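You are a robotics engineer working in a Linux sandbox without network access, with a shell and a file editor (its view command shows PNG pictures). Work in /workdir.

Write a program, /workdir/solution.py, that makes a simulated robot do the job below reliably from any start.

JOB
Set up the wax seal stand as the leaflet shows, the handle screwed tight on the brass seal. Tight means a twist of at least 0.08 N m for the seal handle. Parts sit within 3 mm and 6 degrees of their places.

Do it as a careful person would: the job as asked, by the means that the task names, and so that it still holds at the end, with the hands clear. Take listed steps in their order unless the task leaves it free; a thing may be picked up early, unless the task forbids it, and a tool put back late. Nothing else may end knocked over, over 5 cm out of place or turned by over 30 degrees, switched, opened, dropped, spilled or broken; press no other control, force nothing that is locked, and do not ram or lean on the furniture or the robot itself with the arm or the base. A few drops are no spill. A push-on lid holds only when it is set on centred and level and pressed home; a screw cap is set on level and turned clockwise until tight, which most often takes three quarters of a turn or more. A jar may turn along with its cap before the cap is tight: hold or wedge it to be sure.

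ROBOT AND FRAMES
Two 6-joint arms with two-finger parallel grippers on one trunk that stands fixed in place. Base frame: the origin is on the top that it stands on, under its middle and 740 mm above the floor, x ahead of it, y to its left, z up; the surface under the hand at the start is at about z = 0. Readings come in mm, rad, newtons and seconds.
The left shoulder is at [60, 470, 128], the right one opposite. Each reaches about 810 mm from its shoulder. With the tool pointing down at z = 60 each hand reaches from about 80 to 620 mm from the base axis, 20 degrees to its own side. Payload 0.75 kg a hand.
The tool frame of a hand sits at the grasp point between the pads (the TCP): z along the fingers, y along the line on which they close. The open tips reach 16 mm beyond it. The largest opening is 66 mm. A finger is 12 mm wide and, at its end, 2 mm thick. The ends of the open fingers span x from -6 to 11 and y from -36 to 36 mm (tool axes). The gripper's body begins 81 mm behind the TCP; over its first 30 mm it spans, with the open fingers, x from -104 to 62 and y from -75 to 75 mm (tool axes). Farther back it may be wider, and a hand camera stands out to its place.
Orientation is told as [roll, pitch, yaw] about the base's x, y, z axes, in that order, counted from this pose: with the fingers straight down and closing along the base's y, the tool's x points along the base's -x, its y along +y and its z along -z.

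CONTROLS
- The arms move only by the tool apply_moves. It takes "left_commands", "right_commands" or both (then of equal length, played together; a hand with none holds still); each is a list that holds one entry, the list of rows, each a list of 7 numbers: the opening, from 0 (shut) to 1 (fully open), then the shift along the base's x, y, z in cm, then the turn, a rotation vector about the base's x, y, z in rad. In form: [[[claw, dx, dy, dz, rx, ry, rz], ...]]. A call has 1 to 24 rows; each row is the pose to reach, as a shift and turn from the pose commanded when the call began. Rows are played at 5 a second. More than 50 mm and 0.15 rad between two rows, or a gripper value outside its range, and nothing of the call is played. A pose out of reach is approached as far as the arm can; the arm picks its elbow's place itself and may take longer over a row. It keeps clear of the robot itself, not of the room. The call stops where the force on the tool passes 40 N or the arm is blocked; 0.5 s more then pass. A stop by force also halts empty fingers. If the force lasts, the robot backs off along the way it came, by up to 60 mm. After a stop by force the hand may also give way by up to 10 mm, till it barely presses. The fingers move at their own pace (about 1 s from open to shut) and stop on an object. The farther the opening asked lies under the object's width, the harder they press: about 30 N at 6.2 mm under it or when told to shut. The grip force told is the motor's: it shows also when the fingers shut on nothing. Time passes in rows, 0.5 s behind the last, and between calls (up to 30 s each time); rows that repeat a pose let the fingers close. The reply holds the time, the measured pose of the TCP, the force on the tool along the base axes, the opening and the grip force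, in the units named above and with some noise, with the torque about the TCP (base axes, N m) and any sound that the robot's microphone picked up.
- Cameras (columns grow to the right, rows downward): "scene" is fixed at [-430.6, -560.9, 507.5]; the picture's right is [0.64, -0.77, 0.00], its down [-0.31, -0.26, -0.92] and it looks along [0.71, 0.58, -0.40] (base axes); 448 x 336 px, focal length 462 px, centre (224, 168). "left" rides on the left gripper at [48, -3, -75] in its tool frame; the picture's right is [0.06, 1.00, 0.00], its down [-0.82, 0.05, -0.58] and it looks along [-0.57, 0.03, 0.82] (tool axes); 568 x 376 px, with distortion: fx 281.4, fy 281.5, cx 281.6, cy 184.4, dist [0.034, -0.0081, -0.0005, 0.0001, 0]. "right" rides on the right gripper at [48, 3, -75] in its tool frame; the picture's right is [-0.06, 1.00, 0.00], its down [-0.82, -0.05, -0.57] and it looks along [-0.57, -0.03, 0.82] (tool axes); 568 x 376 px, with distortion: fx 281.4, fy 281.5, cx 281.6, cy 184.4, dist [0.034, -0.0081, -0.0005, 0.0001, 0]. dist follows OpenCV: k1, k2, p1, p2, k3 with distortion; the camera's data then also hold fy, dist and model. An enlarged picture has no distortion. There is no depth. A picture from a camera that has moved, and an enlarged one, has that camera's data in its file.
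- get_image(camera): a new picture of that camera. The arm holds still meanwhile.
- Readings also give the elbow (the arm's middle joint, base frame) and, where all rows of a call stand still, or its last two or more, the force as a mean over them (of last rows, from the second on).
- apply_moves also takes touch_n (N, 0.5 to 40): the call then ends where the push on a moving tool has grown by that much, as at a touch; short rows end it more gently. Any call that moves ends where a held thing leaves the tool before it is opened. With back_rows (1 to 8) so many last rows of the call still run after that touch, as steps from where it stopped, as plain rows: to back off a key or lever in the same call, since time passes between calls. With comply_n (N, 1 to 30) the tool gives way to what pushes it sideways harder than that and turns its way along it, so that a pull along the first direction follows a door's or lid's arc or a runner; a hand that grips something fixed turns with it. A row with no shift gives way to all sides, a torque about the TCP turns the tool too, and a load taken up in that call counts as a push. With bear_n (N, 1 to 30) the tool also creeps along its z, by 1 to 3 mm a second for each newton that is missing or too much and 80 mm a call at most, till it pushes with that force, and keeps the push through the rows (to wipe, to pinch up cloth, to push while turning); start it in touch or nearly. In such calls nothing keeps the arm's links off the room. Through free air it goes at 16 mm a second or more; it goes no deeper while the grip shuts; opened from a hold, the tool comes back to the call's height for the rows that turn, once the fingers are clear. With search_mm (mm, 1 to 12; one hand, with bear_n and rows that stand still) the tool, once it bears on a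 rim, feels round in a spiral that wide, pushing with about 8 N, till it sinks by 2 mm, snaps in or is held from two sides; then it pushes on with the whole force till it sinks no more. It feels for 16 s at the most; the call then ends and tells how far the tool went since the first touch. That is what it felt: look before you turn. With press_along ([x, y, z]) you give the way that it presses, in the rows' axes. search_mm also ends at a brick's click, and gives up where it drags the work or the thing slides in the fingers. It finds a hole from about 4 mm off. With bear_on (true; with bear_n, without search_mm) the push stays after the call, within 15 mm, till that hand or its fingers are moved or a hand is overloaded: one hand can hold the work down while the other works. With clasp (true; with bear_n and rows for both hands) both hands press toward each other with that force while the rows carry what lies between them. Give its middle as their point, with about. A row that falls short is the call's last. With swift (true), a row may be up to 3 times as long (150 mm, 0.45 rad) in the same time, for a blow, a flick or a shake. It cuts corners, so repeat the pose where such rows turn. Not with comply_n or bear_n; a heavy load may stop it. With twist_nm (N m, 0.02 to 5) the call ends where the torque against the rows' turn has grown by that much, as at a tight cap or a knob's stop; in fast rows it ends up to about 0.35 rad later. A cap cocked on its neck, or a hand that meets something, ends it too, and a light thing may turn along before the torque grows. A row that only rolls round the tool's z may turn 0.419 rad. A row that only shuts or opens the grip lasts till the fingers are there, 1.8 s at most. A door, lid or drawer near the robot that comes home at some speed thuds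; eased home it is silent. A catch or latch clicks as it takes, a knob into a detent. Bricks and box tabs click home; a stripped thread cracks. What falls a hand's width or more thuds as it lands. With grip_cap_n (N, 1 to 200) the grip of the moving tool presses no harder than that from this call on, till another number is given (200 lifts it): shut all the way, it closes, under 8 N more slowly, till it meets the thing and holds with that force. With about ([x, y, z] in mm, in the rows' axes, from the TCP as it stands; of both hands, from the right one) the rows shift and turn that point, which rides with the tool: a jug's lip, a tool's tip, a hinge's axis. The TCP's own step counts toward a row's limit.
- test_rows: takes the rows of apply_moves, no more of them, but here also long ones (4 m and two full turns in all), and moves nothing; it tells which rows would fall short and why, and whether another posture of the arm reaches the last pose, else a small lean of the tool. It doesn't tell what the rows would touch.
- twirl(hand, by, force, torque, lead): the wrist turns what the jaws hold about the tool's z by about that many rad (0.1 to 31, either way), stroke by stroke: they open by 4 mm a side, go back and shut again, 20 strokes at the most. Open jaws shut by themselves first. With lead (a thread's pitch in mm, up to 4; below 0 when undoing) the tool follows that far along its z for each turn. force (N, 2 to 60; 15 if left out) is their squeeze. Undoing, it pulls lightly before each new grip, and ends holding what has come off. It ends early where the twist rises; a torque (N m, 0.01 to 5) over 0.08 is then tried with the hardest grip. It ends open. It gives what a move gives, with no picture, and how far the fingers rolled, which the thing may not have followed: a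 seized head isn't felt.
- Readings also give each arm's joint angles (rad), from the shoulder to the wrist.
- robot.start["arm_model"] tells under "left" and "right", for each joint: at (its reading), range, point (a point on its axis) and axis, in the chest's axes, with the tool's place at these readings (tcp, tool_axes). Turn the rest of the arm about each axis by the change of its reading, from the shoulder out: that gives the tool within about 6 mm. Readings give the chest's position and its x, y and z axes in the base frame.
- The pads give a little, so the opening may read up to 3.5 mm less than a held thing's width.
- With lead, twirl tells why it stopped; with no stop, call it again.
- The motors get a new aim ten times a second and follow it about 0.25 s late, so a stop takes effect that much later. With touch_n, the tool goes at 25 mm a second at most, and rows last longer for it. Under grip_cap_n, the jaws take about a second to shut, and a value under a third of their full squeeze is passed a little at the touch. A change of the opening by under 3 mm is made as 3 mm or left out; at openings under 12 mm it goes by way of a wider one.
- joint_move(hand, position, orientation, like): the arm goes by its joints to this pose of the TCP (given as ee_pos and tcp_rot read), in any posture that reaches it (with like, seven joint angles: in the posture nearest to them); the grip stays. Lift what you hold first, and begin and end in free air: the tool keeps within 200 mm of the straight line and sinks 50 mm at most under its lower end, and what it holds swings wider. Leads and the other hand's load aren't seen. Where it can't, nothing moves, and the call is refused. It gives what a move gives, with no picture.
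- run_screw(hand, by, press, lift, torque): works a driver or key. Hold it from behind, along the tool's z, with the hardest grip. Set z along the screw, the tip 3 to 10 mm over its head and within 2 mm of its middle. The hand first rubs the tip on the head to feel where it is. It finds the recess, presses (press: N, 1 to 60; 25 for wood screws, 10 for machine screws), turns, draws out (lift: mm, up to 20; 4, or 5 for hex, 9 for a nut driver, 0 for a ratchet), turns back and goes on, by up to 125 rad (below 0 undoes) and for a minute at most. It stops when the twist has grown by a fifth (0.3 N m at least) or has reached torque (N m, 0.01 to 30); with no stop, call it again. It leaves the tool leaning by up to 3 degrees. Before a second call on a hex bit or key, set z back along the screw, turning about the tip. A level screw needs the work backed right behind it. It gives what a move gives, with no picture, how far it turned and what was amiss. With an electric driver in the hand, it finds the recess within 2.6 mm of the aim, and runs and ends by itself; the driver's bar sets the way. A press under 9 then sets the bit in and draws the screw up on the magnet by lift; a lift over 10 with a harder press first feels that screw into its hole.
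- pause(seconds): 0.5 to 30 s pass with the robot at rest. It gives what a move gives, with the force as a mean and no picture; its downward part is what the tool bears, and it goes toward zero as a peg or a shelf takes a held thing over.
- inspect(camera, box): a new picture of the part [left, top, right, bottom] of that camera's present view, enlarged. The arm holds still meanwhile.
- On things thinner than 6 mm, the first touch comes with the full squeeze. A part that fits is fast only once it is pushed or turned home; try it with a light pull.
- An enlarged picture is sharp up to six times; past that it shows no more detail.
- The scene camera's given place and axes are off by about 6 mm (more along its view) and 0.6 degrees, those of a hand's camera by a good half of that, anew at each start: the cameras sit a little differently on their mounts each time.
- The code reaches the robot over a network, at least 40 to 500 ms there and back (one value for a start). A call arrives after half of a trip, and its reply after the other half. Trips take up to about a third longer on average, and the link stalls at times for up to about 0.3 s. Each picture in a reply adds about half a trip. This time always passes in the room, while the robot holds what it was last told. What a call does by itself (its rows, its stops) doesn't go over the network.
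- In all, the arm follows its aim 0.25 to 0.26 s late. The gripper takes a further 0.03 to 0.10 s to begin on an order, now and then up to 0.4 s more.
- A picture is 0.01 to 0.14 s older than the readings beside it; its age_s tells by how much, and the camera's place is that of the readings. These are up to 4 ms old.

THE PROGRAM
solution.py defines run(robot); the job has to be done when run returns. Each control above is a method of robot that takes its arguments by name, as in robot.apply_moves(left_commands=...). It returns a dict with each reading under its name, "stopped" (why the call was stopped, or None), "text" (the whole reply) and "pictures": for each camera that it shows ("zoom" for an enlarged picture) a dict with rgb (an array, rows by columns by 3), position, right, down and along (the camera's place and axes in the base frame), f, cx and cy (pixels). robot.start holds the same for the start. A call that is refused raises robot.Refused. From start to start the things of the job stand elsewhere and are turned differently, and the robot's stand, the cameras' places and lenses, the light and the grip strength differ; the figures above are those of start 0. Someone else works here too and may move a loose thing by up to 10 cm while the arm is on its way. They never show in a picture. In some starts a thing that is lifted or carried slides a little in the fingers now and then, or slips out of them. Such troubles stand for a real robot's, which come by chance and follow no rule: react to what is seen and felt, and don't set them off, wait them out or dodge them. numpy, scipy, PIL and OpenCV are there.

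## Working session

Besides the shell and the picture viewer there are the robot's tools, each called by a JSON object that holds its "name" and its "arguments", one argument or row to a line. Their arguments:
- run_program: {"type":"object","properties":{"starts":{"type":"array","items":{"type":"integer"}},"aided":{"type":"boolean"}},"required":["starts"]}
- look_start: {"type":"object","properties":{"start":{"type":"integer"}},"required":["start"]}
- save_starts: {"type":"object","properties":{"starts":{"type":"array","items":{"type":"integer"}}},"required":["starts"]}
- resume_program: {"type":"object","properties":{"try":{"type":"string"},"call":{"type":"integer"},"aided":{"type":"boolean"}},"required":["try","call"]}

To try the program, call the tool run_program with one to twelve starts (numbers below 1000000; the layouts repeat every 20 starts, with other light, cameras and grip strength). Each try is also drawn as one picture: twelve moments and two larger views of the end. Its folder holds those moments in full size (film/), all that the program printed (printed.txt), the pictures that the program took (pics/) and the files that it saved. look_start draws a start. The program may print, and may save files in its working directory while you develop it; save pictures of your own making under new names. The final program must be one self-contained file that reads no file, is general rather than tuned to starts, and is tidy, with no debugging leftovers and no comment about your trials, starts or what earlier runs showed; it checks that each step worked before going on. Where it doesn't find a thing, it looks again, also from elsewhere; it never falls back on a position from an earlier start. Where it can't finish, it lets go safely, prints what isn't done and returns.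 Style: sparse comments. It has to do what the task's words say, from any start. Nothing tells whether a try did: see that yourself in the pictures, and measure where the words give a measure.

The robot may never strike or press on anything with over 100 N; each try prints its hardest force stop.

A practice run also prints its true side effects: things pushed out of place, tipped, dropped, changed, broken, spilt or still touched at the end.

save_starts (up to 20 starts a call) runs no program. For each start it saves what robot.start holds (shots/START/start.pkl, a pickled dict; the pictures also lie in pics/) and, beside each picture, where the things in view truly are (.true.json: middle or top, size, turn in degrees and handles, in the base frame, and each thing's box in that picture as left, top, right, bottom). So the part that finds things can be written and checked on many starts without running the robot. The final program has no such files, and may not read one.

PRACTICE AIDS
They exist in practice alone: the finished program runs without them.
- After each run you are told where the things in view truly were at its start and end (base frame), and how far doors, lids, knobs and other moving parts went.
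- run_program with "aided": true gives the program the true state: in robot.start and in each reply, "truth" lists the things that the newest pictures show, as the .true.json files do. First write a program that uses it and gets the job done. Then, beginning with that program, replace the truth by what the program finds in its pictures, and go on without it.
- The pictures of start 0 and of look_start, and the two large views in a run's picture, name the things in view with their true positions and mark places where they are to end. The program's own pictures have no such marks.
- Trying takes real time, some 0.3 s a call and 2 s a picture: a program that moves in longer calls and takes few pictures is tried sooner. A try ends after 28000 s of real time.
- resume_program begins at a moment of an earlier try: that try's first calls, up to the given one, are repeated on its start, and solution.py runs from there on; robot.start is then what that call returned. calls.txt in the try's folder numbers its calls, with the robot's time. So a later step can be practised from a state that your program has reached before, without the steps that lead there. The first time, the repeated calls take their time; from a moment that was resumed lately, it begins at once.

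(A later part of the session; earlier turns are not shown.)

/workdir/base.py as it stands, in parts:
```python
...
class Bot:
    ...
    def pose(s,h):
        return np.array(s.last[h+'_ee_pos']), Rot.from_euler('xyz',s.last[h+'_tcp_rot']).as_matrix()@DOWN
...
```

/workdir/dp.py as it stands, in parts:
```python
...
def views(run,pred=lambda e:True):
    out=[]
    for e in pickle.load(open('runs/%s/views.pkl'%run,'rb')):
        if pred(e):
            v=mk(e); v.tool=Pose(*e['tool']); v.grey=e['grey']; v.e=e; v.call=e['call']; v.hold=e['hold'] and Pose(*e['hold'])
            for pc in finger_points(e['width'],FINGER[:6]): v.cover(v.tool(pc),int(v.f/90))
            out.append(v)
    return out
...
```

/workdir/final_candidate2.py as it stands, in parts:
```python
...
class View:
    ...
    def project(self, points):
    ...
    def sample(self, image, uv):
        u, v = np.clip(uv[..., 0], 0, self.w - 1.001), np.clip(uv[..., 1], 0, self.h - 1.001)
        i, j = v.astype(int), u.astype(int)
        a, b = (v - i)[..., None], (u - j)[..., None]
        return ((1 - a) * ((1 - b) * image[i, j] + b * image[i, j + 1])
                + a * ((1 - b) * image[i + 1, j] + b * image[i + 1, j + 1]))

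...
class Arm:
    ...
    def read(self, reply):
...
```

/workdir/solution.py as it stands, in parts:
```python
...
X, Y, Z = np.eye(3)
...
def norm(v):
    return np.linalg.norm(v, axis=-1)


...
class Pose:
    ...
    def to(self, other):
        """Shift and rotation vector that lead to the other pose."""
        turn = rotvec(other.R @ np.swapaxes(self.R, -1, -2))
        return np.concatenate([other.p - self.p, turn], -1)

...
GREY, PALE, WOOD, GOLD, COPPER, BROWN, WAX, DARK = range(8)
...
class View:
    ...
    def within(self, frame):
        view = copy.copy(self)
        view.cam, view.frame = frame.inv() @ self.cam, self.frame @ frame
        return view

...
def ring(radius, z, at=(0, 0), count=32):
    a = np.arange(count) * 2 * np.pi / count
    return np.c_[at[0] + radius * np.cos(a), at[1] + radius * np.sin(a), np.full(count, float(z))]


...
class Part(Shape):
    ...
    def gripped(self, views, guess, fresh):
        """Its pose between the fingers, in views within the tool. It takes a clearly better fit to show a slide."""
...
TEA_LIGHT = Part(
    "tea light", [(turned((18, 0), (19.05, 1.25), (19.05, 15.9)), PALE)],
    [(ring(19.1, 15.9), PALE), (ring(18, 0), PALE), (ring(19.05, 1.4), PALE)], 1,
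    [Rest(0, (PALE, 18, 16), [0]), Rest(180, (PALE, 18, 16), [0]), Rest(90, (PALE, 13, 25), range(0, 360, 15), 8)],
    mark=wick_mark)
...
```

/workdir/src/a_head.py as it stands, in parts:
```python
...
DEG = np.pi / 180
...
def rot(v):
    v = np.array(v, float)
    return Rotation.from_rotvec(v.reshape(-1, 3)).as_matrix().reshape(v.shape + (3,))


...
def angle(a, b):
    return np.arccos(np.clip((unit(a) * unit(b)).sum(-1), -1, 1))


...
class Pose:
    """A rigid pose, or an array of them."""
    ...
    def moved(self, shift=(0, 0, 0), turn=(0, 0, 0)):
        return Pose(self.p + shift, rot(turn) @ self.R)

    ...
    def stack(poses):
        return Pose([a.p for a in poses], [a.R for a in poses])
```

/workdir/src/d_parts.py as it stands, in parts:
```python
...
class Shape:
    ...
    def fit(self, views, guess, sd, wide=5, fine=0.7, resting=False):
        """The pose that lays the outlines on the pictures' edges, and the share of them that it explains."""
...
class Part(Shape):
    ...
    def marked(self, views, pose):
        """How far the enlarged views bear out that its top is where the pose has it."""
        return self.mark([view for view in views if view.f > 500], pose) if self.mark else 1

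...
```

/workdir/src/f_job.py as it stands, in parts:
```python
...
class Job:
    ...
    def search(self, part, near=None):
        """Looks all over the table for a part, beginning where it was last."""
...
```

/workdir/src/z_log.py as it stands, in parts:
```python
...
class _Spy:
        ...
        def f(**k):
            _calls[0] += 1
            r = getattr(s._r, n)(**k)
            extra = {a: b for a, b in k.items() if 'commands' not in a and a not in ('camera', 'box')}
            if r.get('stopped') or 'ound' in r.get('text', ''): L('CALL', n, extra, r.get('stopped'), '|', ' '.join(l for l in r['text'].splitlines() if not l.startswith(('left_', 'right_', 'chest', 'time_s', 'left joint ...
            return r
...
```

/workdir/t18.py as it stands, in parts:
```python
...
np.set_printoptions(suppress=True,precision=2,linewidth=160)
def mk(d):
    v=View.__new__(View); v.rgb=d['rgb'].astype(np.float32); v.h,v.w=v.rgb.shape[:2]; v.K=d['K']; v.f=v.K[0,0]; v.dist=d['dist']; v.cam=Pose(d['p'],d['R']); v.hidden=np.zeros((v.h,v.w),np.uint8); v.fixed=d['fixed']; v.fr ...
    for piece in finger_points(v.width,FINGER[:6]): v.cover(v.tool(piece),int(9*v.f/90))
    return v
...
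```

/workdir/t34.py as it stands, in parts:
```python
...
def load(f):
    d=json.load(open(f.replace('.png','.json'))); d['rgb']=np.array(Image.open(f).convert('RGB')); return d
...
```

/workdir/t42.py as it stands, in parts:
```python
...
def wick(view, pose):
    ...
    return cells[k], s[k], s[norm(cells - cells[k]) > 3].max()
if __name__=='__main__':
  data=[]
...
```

View /workdir/m.png

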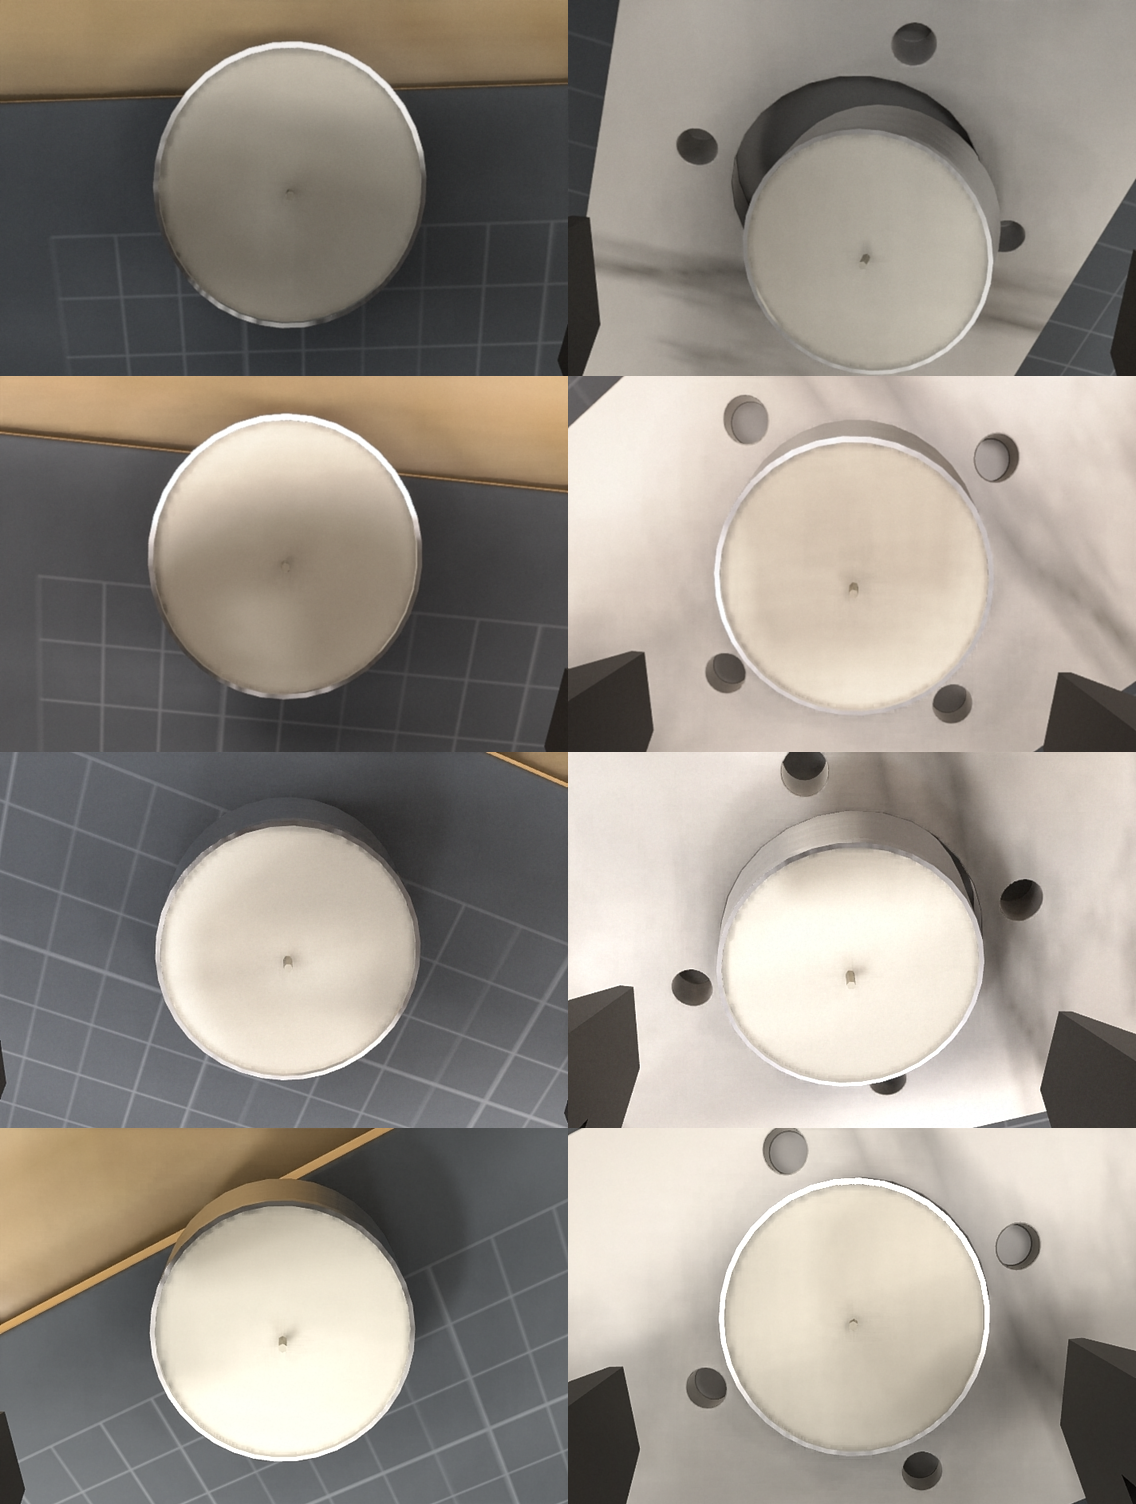

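```bash
cd /workdir && cat > t45.py <<'E'
from t42 import *
import matplotlib; matplotlib.use('Agg')
E
python3 t45.py 2>&1 | tail -1
cat > t45.py <<'E'
from t42 import *
from PIL import Image
data=[]
for r in sorted(glob.glob('runs/03[5-9]_*/views.pkl')+glob.glob('runs/055_*/views.pkl')+glob.glob('runs/06*/views.pkl')):
    V=pickle.load(open(r,'rb')); log=open(r[:-9]+'log.txt',errors='ignore').read()
    m=re.search(r'(\d+)\s+measure -> tea light \[(.*?)\] \[(.*?)\] tilt 0 ([\d.]+)',log)
    ins=re.findall(r'(\d+)\s+in_place -> (\w+) tea light miss \[(.*?)\]',log)
    if not m: continue
    at=lambda c:[i for i,d in enumerate(V) if d['call']==int(c)]
    i=at(m[1])
    if not i: continue
    i=i[0]; seats=[]
    for c,ok,miss in ins:
        k=at(c)
        if k: seats.append((V[k[0]-1],V[k[0]],ok,np.array(miss.split(),float)))
    data.append((r[5:-10],V[i-1],V[i],np.array(m[2].split(),float),float(m[4]),seats))
pickle.dump(data,open('t45.pkl','wb')); print(len(data))
E
python3 t45.py
cat > t46.py <<'E'
from t42 import *
data=pickle.load(open('t45.pkl','rb'))
rs=np.arange(16.5,20.6,.1); A=np.arange(0,360,5)*DEG
acc={}
for name,a,d,p,share,seats in data:
    v=mk(d); pose=Pose(p); ray=v.cam.p-p-Z*16; sl=angle(ray,Z)/DEG; az=np.arctan2(ray[1],ray[0])
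    pts=np.stack([np.outer(np.cos(A+az),rs),np.outer(np.sin(A+az),rs),np.full((len(A),len(rs)),15.9)],-1)
    s=np.log(v.sample(v.rgb,v.project(pose(pts)))+8)
    warm=s[...,0]-s[...,2]; g=np.abs(np.gradient(s.mean(-1),axis=1))
    key='steep' if sl<15 else 'mid' if sl<27 else 'slant'
    acc.setdefault(key,[]).append((sl,warm-warm[:,:3].mean(1,keepdims=True),np.minimum(g,.08)))
print('r    ',' '.join('%4.1f'%r for r in rs[8:34]))
for k,L in acc.items():
    print(k,len(L),np.mean([l[0] for l in L]).round(1))
    for nm,sel in (('near',np.cos(A)>.85),('side',np.abs(np.sin(A))>.85),('far',np.cos(A)<-.85)):
        print(nm.ljust(4),'w',' '.join('%4.0f'%x for x in 1000*np.median([l[1][sel].mean(0) for l in L],0)[8:34]))
        print(nm.ljust(4),'g',' '.join('%4.0f'%x for x in 1000*np.mean([l[2][sel].mean(0) for l in L],0)[8:34]))
E
python3 t46.py
```

```text
ModuleNotFoundError: No module named 'matplotlib'
90
r     17.3 17.4 17.5 17.6 17.7 17.8 17.9 18.0 18.1 18.2 18.3 18.4 18.5 18.6 18.7 18.8 18.9 19.0 19.1 19.2 19.3 19.4 19.5 19.6 19.7 19.8
mid 70 20.3
near w    0    1    1    0   -0    1    2    0   -1   -6  -13  -21  -23  -30  -37  -45  -55  -65  -67  -72  -82 -101 -116 -126 -131 -134
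near g    5    6    7   10   14   18   20   21   20   24   38   50   47   38   28   24   33   52   61   61   49   31   21   13   10    9
side w    2    3    3    4    5    5    4    4    0   -6  -14  -24  -33  -41  -47  -54  -64  -73  -83  -98 -112 -128 -137 -143 -145 -147
side g   11   14   17   19   20   19   18   19   25   32   38   34   24   18   22   38   60   70   71   63   44   26   18   14   12   11
far  w    6    6    6    6    7    5    4    1   -8  -21  -36  -47  -61  -70  -77  -84  -88  -96 -103 -110 -121 -136 -145 -149 -149 -149
far  g   14   15   16   18   20   21   23   23   28   31   31   26   21   23   32   52   64   70   67   56   42   26   17   12   11   10
slant 4 36.1
near w    1    0    0    0    0    0    1   -1   -9  -22  -39  -56  -67  -73  -77  -80  -83  -87  -92 -100 -107 -121 -130 -132 -135 -138
near g    3    4    5    5    6    5    6    8   14   30   43   38   21   12   13   41   77   80   80   80   67   20   10   11   11   10
side w    5    6    6    7    9    9    7    4   -2  -14  -33  -49  -59  -63  -65  -67  -68  -73  -81  -91 -104 -120 -127 -128 -130 -132
side g   12   15   16   16   17   18   19   19   27   42   48   40   18    9   13   48   71   75   75   72   34   11   11   11   12   11
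far  w    9   10   11   11   12   11    6   -1  -13  -29  -46  -60  -71  -79  -85  -90  -97 -104 -114 -126 -132 -136 -140 -141 -142 -141
far  g   16   19   20   19   17   12    9   18   35   45   49   38   20   11   22   56   73   77   79   78   53   25   13    9    8    8
steep 16 7.0
near w    4    4    6    9   13   15   14   11    4  -25  -70 -113 -132 -135 -135 -130 -105  -56   80  236  290  310  316  316  317  317
near g    7   11   15   20   22   20   17   16   25   61   72   55   18    5    8   31   66   77   78   64   29   16   12   12   11   11
side w    2    3    5    6    7    7    8    5    3  -17  -39  -58  -72  -81  -89  -99 -109 -105 -100  -92 -108 -117 -121 -125 -126 -127
side g   12   16   19   21   22   20   18   19   32   53   63   56   22   10   11   36   65   71   69   54   32   16   13   11   11   10
far  w    5    6    9   12   13   14   15   11   -7  -27  -41  -46  -58  -67  -80  -89 -100 -118 -134 -154 -172 -188 -191 -193 -195 -197
far  g   12   15   18   20   20   20   23   28   31   52   67   64   42   21   12   31   56   68   65   48   27   18   11   10   10   11
```

```bash
cd /workdir && sed -i 's/^def mk(d):/def mk(d,margin=9):/; s/int(9\*v.f\/90)/int(margin*v.f\/90)/' t18.py && cat > t47.py <<'E'
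from t42 import *
import solution as S, time
data=pickle.load(open('t42.pkl','rb'))
def replay(seq,gripped):
    out=[]; hold=None
    for a,d,(first,step,share) in seq:
        vs=[mk(x,1) for x in (a,d)]; ws=[v.within(vs[0].tool) for v in vs]
        if first or hold is None: hold=Pose(*d['hold'])
        new,sh=gripped(ws,hold,first)
        c,s,s2=wick(ws[1],new)
        mid=Z[None]*8
        out.append((d['call'],first,new(mid)[0]-hold(mid)[0],hold.to(new)[4]/DEG,sh,c[:2],new)); hold=new
    return out
def report(gripped,show=True,sel=None):
    sh=[];bad=0;firsts=[];t=time.time();res={}
    for r,seq in data:
        if sel and not any(s in r for s in sel): continue
        out=res[r]=replay(seq,gripped); sh+=[o[4] for o in out if not o[1]]; firsts+=[np.r_[o[2],o[3],o[4]] for o in out if o[1]]
        txt=['%d%s: %s %.0f %.2f w%.1f'%(o[0],'*'*o[1],o[2][[0,2]].round(1),o[3],o[4],norm(o[5])) for o in out if (not o[1] and (norm(o[2])>.7 or abs(o[3])>2.5)) or norm(o[5])>1.4 or (o[1] and (norm(o[2])>2.5 or abs(o[3])>5))]
        if txt and show: print(r,' | '.join(txt))
    print('share',np.percentile(sh,[0,5,25,50,95]),'first mean',np.mean(firsts,0),'sd',np.std(firsts,0),'t %.0f'%(time.time()-t))
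    return res
if __name__=='__main__':
    if sys.argv[1]=='1': TEA_LIGHT.rims.insert(1,(ring(18.35,15.6),PALE))
    report(TEA_LIGHT.gripped)
E
(python3 t47.py 0 > o0.txt &  python3 t47.py 1 > o1.txt; wait); cut -c1-220 o0.txt; echo; cut -c1-220 o1.txt
```

```text
036_start127 53: [ 1.4 -2.1] 3 0.59 w0.6
036_start138 80*: [-2.1  2. ] -4 0.67 w0.6 | 119: [ 0.3 -1. ] 0 0.71 w0.4
036_start139 45*: [-1.   1.5] -6 0.70 w0.4
037_start141 54: [-0.4  2.1] 0 0.63 w0.4
037_start145 48*: [-1.2  0.9] -5 0.89 w0.2
037_start148 56: [0.8 0.3] 0 0.47 w0.7
037_start149 70: [-1.2 -0.3] -1 0.54 w0.1
037_start150 49: [-1.8  0.6] -17 0.65 w3.9 | 53: [-0.   0.1] -0 0.66 w3.7 | 60: [-0.1 -0.2] -0 0.64 w3.5 | 75: [-1.5 -0. ] 19 0.71 w0.9
038_start155 74: [-0.2  1.4] -2 0.56 w0.2
038_start158 53*: [-0.9  1.4] -5 0.67 w0.6
038_start160 64: [0.7 2.8] -20 0.61 w2.6
038_start163 49: [2.7 2. ] -2 0.64 w0.3 | 73: [4.5 1.3] 2 0.62 w0.9
039_start165 47*: [-1.1  1.1] -5 0.90 w0.2
039_start168 71: [ 0. -0.] 4 0.61 w0.2 | 86: [-0.8 11.1] 10 0.67 w6.0
039_start170 57: [-2.   0.7] -0 0.69 w0.1
039_start173 54: [-0.4  2.1] 1 0.60 w0.5
055_start307 51: [ 1.3 -1.9] 2 0.56 w0.5
055_start473 55: [-0.5  1.6] 3 0.61 w0.2
061_start191 51: [-1.1 -1.9] -6 0.55 w3.4 | 55: [0. 0.] 0 0.42 w3.3 | 75: [-6.3  5.8] -20 0.52 w1.6 | 81: [-0.4 -0.3] 9 0.63 w0.1
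061_start353 64: [0.  0.5] 0 0.56 w0.6
061_start401 94: [0.5 1.9] 2 0.60 w1.2
064_start193 51: [0.5 2.6] 2 0.70 w1.1
064_start195 55: [-0.  1.] 0 0.51 w0.2
064_start196 79: [-0.2  1. ] 1 0.56 w0.6
064_start199 44*: [-1.9  1. ] -7 0.73 w0.5
064_start207 52: [ 0.9 -0.9] 1 0.59 w0.3
064_start508 75: [-0.  0.] 3 0.55 w0.4
065_start193 46*: [ 0.4 -3. ] 0 0.63 w0.3
065_start198 87: [-4.5 -1.5] -25 0.54 w1.8 | 91: [0.4 0.9] -1 0.53 w2.6 | 109: [-0.2  0.2] -1 0.52 w2.5 | 113: [-0.2  0. ] 0 0.59 w2.4 | 119: [-0.2 -0.1] -0 0.62 w2.1 | 135: [-0.   0.1] 0 0.59 w2.1 | 148: [-0. -0.] -0 0.
065_start218 91*: [-1.4  2.1] -5 0.72 w0.1 | 96: [2.7 1.7] 2 0.52 w0.4
065_start238 127*: [-1.5  2.4] -3 0.67 w0.4 | 131: [1.4 0.6] -2 0.46 w0.8 | 142: [ 0.7 -0.4] -2 0.71 w0.4
share [0.42 0.48 0.52 0.57 0.7 ] first mean [-0.17  0.01 -0.26  0.64  0.69] sd [0.57 0.19 0.92 2.46 0.07] t 397

036_start135 57: [-0.1  1.2] 0 0.53 w0.2
036_start139 45*: [-0.9  1.1] -5 0.63 w0.2
037_start148 56: [0.8 0.3] -0 0.47 w0.3
037_start149 70: [-1.1 -0.3] -1 0.51 w0.1
037_start150 49: [-1.9  0.8] -17 0.53 w4.0 | 53: [-0.1 -0. ] -0 0.50 w3.6 | 60: [-0.1 -0.2] -0 0.51 w3.4 | 75: [-1.3 -0.2] 19 0.61 w0.7
038_start160 64: [1.4 0.5] 1 0.44 w0.5
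038_start163 49: [2.7 2. ] -2 0.59 w0.3 | 73: [4.7 1.3] 0 0.61 w0.3
039_start168 71: [-0.1  0. ] 4 0.50 w0.1
039_start170 57: [-2.1  0.9] -1 0.56 w0.3
061_start191 51: [-1.  -2.2] -5 0.46 w3.5 | 55: [0.  0.1] 0 0.39 w3.4 | 75: [-4.9  3.1] -9 0.51 w0.3
061_start401 94: [0.6 1.9] 1 0.54 w1.1
064_start193 51: [0.5 2.4] 2 0.59 w1.0
064_start508 75: [-0.2 -0.1] 3 0.51 w0.0
065_start193 46*: [ 0.3 -3. ] 0 0.57 w0.3
065_start198 87: [-4.4 -0.9] -24 0.43 w1.7 | 91: [0.2 0.4] -1 0.44 w2.1 | 109: [-0.1  0.1] -0 0.48 w2.0 | 113: [-0.1  0.1] -0 0.46 w2.1 | 119: [-0.2  0.2] -1 0.50 w2.0 | 135: [-0.1  0.2] -1 0.48 w2.1 | 148: [-0.1  0.1] -
065_start218 96: [4.  0.5] 3 0.52 w0.1
065_start238 131: [2.6 2.1] 2 0.52 w0.2
share [0.39 0.44 0.49 0.52 0.6 ] first mean [ 0.01  0.04 -0.46  0.23  0.59] sd [0.46 0.15 0.69 1.7  0.05] t 560
```

```bash
cd /workdir && cat t41.py | head -30; sed -n '140,175p' runs/065_start218/log.txt | sed 's/  */ /g' | cut -c1-150; python3 - <<'E'
import pickle,numpy as np
s=pickle.load(open('runs/065_start218/state.pkl','rb')); print([ (a[1].round(2),a[0][18:21].round()) for a in s['arms']], s['seated'])
E
```

```text
import glob,re,collections,numpy as np,pickle,os
from solution import *
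np.set_printoptions(suppress=True,precision=2,linewidth=160)
rows=[]
for f in sorted(glob.glob('runs/03[5-9]_*/log.txt')+glob.glob('runs/055_*/log.txt')+glob.glob('runs/06[1-9]*/log.txt')):
    d=f[:-8]
    if not os.path.exists(d+'/state.pkl'): continue
    st=pickle.load(open(d+'/state.pkl','rb'))
    class R: start=st['start']
    arms={s:Arm(R,s) for s in('left','right')}
    for a,c in zip(arms.values(),st['arms']): a.cal=c[0]
    V=[(v['call'],v['side'],v['held'],v['tool']) for v in pickle.load(open(d+'/views.pkl','rb'))]
    cur=None
    for l in open(f,errors='ignore'):
        m=re.match(r'\s*(\d+)\s+seat (left|right)',l)
        if m: cur=[int(m[1]),m[2],[]]
        m=re.match(r'\s*(\d+)\s+straight -> err \[(.*?)\]',l)
        if m and cur: cur[2].append(np.array(m[2].split(),float))
        m=re.match(r'\s*(\d+)\s+in_place -> (\w+) ([a-z ]+) miss',l)
        if m and cur:
            v=[v for v in V if cur[0]<v[0]<int(m[1]) and v[2]]
            if v:
                q=arms[cur[1]].solve(Pose(*v[-1][3]))[0]
                rows.append((q[2],int(m[1])-cur[0],np.sqrt(np.mean(norm(np.array(cur[2]))**2)),m[2]=='True',m[3],cur[1],d[5:]))
            cur=None
pickle.dump(rows,open('t41.pkl','wb'))
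for lo,hi in ((0,.7),(.7,.8),(.8,.9),(.9,1),(1,1.2),(1.2,1.5),(1.5,2),(2,4)):
    r=[x for x in rows if lo<=x[0]<hi]
    if r: print(lo,hi,len(r),'calls',np.percentile([x[1] for x in r],[50,90]),'rms',np.percentile([x[2] for x in r],[50,90]),'fail',sum(not x[3] for x in r))
for x in sorted(rows)[:16]: print('%.2f'%x[0],x[1],'%.1f'%x[2],*x[3:])
 185 gripped -> spoon [ 0.04 -0.05 -0.06 -1.71 -0.13 0.04] 0.79
 185 check_hold -> spoon part [ 0.38 0. 89.41] [-1.2 -1.4 90.3] stand [0.07 0. 0. ] [ 0. -0. -0.]
 186 straight -> err [-0.87 -1.26 5.12] F [-3.9 6.3 -0.3] 
 186 let_go left
 187 grip -> 21.5 21.6
 188 straight -> err [-0.57 1.55 -2.67] F [-12.6 23.1 -5.3] 
 189 straight -> err [ 1.65 -0.19 0.45] F [-13.1 23.3 -6.4] 
 191 fit spoon moved [ 0.35 -0.18 0.17 -0.09 0.29 1.01] 0.83
 191 roll -0.4 0.83
 191 in_place -> True spoon miss [ 0.35 -0.42 -0.11 -0.22 1.95 1.06]
 191 move seal
 191 reach_for seal
 191 plan -> seal right grasp [ -3.97 -166.94 28.72] [-131.4 123. -0. ] lean 0 goal [ 0. -68. 23.] [0. 0. 0.] True
 191 reach_for TROUBLE there is no free way for the left arm
 191 move TROUBLE there is no free way for the left arm
 191 empty_hands 
 192 grip -> 21.6 21.6
 193 straight -> err [-1.41 -0.07 -1.6 ] F [ 0.6 -1.6 2.8] 
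 193 straight TROUBLE a pose is out of reach
 193 review 
 193 in_place -> False spoon miss [ 0.35 -0.42 -0.11 -0.22 1.95 1.06]
 193 in_place -> False stove miss [-0.11 -0.2 -0.32 0.16 0.64 -0.26]
 193 in_place -> False tea light miss [-0.67 0.75 -1.17 -0.25 -0.23 -0.07]
 193 move tea light
 193 reach_for tea light
 194 grip -> 66.0 66.0
 194 search tea light 
 194 search TROUBLE there is no free way for the left arm
 194 reach_for TROUBLE there is no free way for the left arm
 194 move TROUBLE there is no free way for the left arm
 194 empty_hands 
 194 review 
 194 move tea light
 194 reach_for tea light
 194 search tea light
 194 search TROUBLE there is no free way for the left arm
[(array([ 1.05,  1.01,  0.22,  0.18,  2.02, -0.44]), array([-299.,   72.,   -1.])), (array([ 0.26, -0.3 ,  1.87, -0.  ,  1.55,  0.01]), array([-290.,   75.,    0.]))] []
```

```bash
cd /workdir && cat > t48.py <<'E'
from t47 import *
TEA_LIGHT.rims.insert(1,(ring(18.35,15.6),PALE))
self=TEA_LIGHT
def gripped(views, guess, fresh):
    def score(fit):
        return fit[1] * self.marked(views, fit[0]) * (1 - PEN * abs(guess.to(fit[0])[4]))
    slack = np.array([1.5, 0.5, 1.5, 0.03, 0.1, 0.05])
    hold, share = self.fit(views, guess, slack if fresh else slack * ([0.15] * 5 + [0.7]), 3, 0.5)
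    slides = [(Pose(Z * down, rot(Y * turn * DEG)) @ guess, slack * [2, 1, 2, 1, 1, 1], 4)
              for down in (-3, 0, 4, 8, 12) for turn in range(-16, 17, 8)]
    slides.append((guess, slack * [5, 2, 5, 2, 3, 2], 9))
    slides += [(guess.moved([x,0,z]), slack * [1,1,1,1,.3,1], 2) for x in (-6,-4,-2,2,4,6) for z in (0,2.5)]
    for starts, doubt, gain in (([(guess, slack, 3)], 0.8, 0.08), (slides, 0.62, 0.12)):
        so_far = score((hold, share))
        if so_far < doubt:
            fits=[self.fit(views, *start, 0.5) for start in starts]
            slid = max(fits, key=score)
            if len(starts)>1 and score(slid)>so_far+.03:
                print('   so_far %.2f'%so_far, ' | '.join('%s %.0f %.2f/%.2f w%.1f'%((f[0](Z[None]*8)[0]-guess(Z[None]*8)[0])[[0,2]].round(1),guess.to(f[0])[4]/DEG,f[1],score(f),norm(wick(views[1],f[0])[0][:2])) for f in sorted(fits,key=lambda f:-f[1])[:5]))
            hold, share = slid if score(slid) > so_far + gain else (hold, share)
    return hold, share
PEN=.5
report(gripped,sel=sys.argv[1:])
E
(python3 t48.py t150 t191 t160 t163 t170 > o0.txt &  python3 t48.py t198 t218 t238 t401 t193 > o1.txt; wait); cut -c1-240 o0.txt; echo; cut -c1-240 o1.txt
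```

```text
   so_far 0.45 [-3.   0.2] 3 0.63/0.61 w0.4 | [-3.1  0.5] 3 0.63/0.62 w0.5 | [-3.1  0.4] 3 0.62/0.61 w0.5 | [-3.   0.1] 3 0.62/0.60 w0.4 | [-3.   0.3] 3 0.61/0.59 w0.5
   so_far 0.62 [ 0.1 -0.4] 1 0.67/0.66 w0.5 | [ 0.2 -0.4] 1 0.66/0.65 w0.4 | [ 0.1 -0.4] 1 0.66/0.65 w0.5 | [-0.1 -0.1] 1 0.66/0.65 w0.5 | [ 0.1 -0.3] 1 0.65/0.65 w0.4
   so_far 0.57 [-0.2  0.2] -1 0.62/0.61 w0.7 | [-0.1 -0. ] -1 0.61/0.60 w0.6 | [ 0.7 13.3] 18 0.60/0.15 w8.1 | [-0.2  0.2] -2 0.60/0.59 w0.6 | [-0.2  0.1] -1 0.60/0.59 w0.6
   so_far 0.51 [ 0.3 -0.3] 1 0.55/0.55 w0.2 | [ 0.3 -0.2] 1 0.55/0.55 w0.1 | [-0.3  0.4] -1 0.55/0.54 w0.2 | [-0.4  0.6] -1 0.53/0.53 w0.1 | [1.1 9.2] 16 0.53/0.14 w5.8
037_start150 49: [-3.1  0.5] 3 0.63 w0.5
   so_far 0.56 [-0.1  0.4] -2 0.61/0.60 w0.3 | [0.2 0. ] -2 0.61/0.60 w0.3 | [0.1 0.1] -2 0.60/0.59 w0.3 | [0.1 0.1] -2 0.60/0.59 w0.3 | [0.1 0.1] -2 0.60/0.59 w0.3
   so_far 0.44 [1.6 0.2] -1 0.49/0.49 w0.1 | [1.3 0.7] -2 0.49/0.48 w0.1 | [1.8 0.2] -1 0.47/0.47 w0.1 | [1.4 0.8] -2 0.47/0.47 w0.1 | [1.8 0.3] -1 0.47/0.47 w0.1
038_start160 64: [1.4 0.5] 1 0.44 w0.5
   so_far 0.26 [2.7 2. ] -2 0.59/0.58 w0.3 | [2.7 1.9] -2 0.59/0.58 w0.3 | [2.7 2. ] -2 0.59/0.58 w0.3 | [2.7 1.9] -2 0.59/0.58 w0.3 | [2.8 1.8] -2 0.58/0.57 w0.4
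   so_far 0.03 [4.7 1.3] 0 0.61/0.61 w0.3 | [4.7 1.2] 0 0.61/0.60 w0.3 | [4.7 1.2] 0 0.61/0.60 w0.3 | [4.4 2.2] 2 0.56/0.55 w0.6 | [4.5 1.4] 2 0.54/0.54 w0.8
   so_far 0.50 [ 0.3 -0.4] 4 0.56/0.54 w0.2 | [ 0.3 -0.4] 4 0.56/0.54 w0.3 | [ 0.3 -0.4] 4 0.55/0.54 w0.2 | [ 0.3 -0.3] 3 0.55/0.53 w0.2 | [-2.1  3.8] -4 0.52/0.51 w0.4
   so_far 0.48 [ 0.4 -0.8] 5 0.53/0.51 w0.3 | [ 0.3 -0.7] 4 0.52/0.50 w0.2 | [ 0.2 -0.5] 4 0.52/0.50 w0.2 | [-2.3  3.5] -3 0.52/0.51 w0.3 | [-1.5  2.4] -0 0.52/0.52 w0.1
038_start163 49: [2.7 2. ] -2 0.59 w0.3 | 73: [4.7 1.3] 0 0.61 w0.3
   so_far 0.55 [-2.1  0.6] 1 0.61/0.61 w0.2 | [-2.1  0.6] 1 0.61/0.61 w0.2 | [-2.1  0.7] 1 0.61/0.61 w0.2 | [-2.1  0.6] 1 0.61/0.61 w0.2 | [-2.1  0.6] 1 0.61/0.60 w0.2
   so_far 0.55 [ 0.1 -0.4] 2 0.60/0.59 w0.2 | [-0.1 -0.2] 2 0.59/0.58 w0.3 | [ 0.6 -1.6] 3 0.56/0.54 w1.0 | [-0.  -0.1] 0 0.56/0.56 w0.2 | [ 0.  -0.1] 0 0.55/0.55 w0.3
039_start170 57: [-2.1  0.9] -1 0.56 w0.3
   so_far 0.44 [-5.6  2.1] 4 0.58/0.56 w0.5 | [-4.5  2.4] -17 0.55/0.14 w4.2 | [-5.5  2.1] 3 0.54/0.53 w0.7 | [-4.4  2. ] -17 0.54/0.14 w4.1 | [-4.4  2.1] -17 0.53/0.14 w4.1
   so_far 0.41 [-0.8 -0.5] -15 0.54/0.47 w0.6 | [-2.5  1.5] -21 0.52/0.43 w0.3 | [-2.2  1.1] -20 0.52/0.43 w0.4 | [-1.3  1. ] -15 0.50/0.43 w0.2 | [-1.4  1.4] -15 0.50/0.43 w0.3
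061_start191 51: [-5.6  2.1] 4 0.58 w0.5 | 75: [-1.4  1.2] -14 0.47 w0.5
share [0.44 0.47 0.54 0.56 0.63] first mean [ 0.25  0.   -0.49  0.84  0.6 ] sd [0.3  0.08 0.28 0.76 0.05] t 42

   so_far 0.54 [0.6 2.1] -0 0.57/0.57 w0.6 | [0.5 2.2] -0 0.57/0.56 w0.6 | [0.5 2.1] -0 0.56/0.56 w0.5 | [0.6 2. ] -0 0.56/0.56 w0.6 | [0.5 2. ] 1 0.56/0.56 w1.0
061_start401 94: [0.6 1.9] 1 0.54 w1.1
   so_far 0.58 [0.5 2.8] -0 0.64/0.64 w0.4 | [0.4 2.7] 1 0.63/0.62 w1.0 | [0.5 2.6] 2 0.63/0.62 w0.9 | [0.5 2.6] 2 0.62/0.61 w0.9 | [0.4 2.6] 2 0.62/0.61 w0.9
064_start193 51: [0.5 2.4] 2 0.59 w1.0
   so_far 0.56 [-1.   0.6] -2 0.61/0.60 w0.4 | [-1.   0.4] -3 0.60/0.58 w0.4 | [-1.   0.6] -3 0.59/0.58 w0.4 | [-0.8  0.1] -2 0.59/0.58 w0.4 | [-1.8  1.4] -7 0.59/0.55 w0.7
   so_far 0.47 [-0.1  0.4] 1 0.50/0.50 w0.4 | [-0.4  1.1] -0 0.49/0.49 w0.5 | [-0.1  1. ] 2 0.49/0.48 w0.4 | [-0.4  1.2] -0 0.49/0.49 w0.5 | [-0.3  0.9] 0 0.49/0.49 w0.4
   so_far 0.50 [ 0.1 -0.2] -0 0.54/0.54 w0.3 | [ 0.1 -0.8] -1 0.54/0.54 w0.3 | [ 0.2 -0.9] 0 0.53/0.53 w0.3 | [-1.5 -0.3] -22 0.53/0.43 w1.7 | [-1.4 -1. ] -23 0.52/0.42 w1.8
065_start193 46*: [ 0.3 -3. ] 0 0.57 w0.3
   so_far 0.28 [-3.7  2.3] -1 0.47/0.47 w0.6 | [-3.2 -0.5] -2 0.47/0.46 w0.4 | [-4.4 -0.9] -24 0.43/0.34 w1.7 | [-2.3 -0.6] -1 0.39/0.39 w0.8 | [-4.2 -0.7] -25 0.39/0.30 w2.2
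   so_far 0.48 [ 1.  -1.3] 4 0.53/0.51 w0.3 | [ 1.  -1.4] 5 0.53/0.51 w0.2 | [ 0.9 -1.2] 4 0.53/0.51 w0.3 | [ 0.9 -1.3] 4 0.53/0.51 w0.2 | [ 0.9 -1.3] 5 0.52/0.49 w0.1
   so_far 0.49 [ 1.1 -1.4] 4 0.57/0.55 w0.3 | [ 1.  -1.5] 5 0.55/0.53 w0.4 | [ 1.  -1.2] 4 0.55/0.53 w0.3 | [-0.4  0.2] 0 0.55/0.55 w0.1 | [ 1.1 -1.5] 5 0.55/0.52 w0.3
   so_far 0.52 [ 1.3 -1.8] 3 0.57/0.55 w0.3 | [ 1.4 -1.9] 3 0.56/0.54 w0.3 | [ 1.  -1.5] 4 0.54/0.52 w0.6 | [ 1.3 -1.8] 4 0.54/0.52 w0.5 | [ 0.4 -0.8] 1 0.53/0.52 w0.4
   so_far 0.48 [ 1.3 -1.4] 5 0.56/0.53 w0.5 | [ 1.1 -1.2] 4 0.55/0.53 w0.4 | [ 1.4 -1.5] 4 0.55/0.53 w0.3 | [ 1.1 -1.2] 3 0.55/0.54 w0.2 | [ 1.2 -1.3] 5 0.54/0.52 w0.5
   so_far 0.52 [ 1.  -1.2] 5 0.57/0.55 w0.6 | [ 1.3 -1.3] 3 0.57/0.55 w0.2 | [ 1.2 -1.3] 5 0.56/0.54 w0.6 | [ 1.  -1.1] 4 0.56/0.54 w0.5 | [ 0.8 -0.9] 4 0.55/0.53 w0.5
065_start198 87: [-3.7  2.3] -1 0.47 w0.6
   so_far 0.57 [-1.3  1.9] -4 0.63/0.60 w0.1 | [-1.2  1.7] -4 0.63/0.61 w0.1 | [-1.3  1.6] -5 0.61/0.58 w0.1 | [-2.2  2.4] -11 0.61/0.55 w0.4 | [-2.3  2.3] -12 0.60/0.54 w0.4
   so_far 0.40 [4.  0.5] 3 0.52/0.51 w0.1 | [4.  0.6] 2 0.52/0.51 w0.2 | [3.9 0.7] 2 0.51/0.50 w0.2 | [4.1 0.5] 3 0.51/0.50 w0.2 | [4.2 0.4] 4 0.51/0.49 w0.2
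   so_far 0.55 [ 0.2 -0.6] 0 0.59/0.59 w0.2 | [ 0.3 -0.9] 0 0.58/0.58 w0.2 | [-1.2 -1.8] -26 0.58/0.45 w2.0 | [ 0.1 -0.4] 0 0.57/0.57 w0.2 | [ 0.2 -0.4] 0 0.57/0.57 w0.2
065_start218 96: [2.5 2. ] 0 0.40 w0.4 | 100: [ 1.4 -1.3] 2 0.52 w0.3
   so_far 0.31 [2.6 2.1] 2 0.52/0.51 w0.2 | [2.6 0.8] 0 0.51/0.51 w0.4 | [2.5 2.5] 1 0.51/0.50 w0.2 | [2.5 2.4] 1 0.50/0.50 w0.2 | [2.5 2.6] 2 0.50/0.49 w0.2
065_start238 131: [2.6 0.8] 0 0.51 w0.4
share [0.4  0.46 0.49 0.52 0.61] first mean [-0.35 -0.01 -0.34 -1.1   0.57] sd [0.58 0.27 1.26 2.09 0.05] t 70
```

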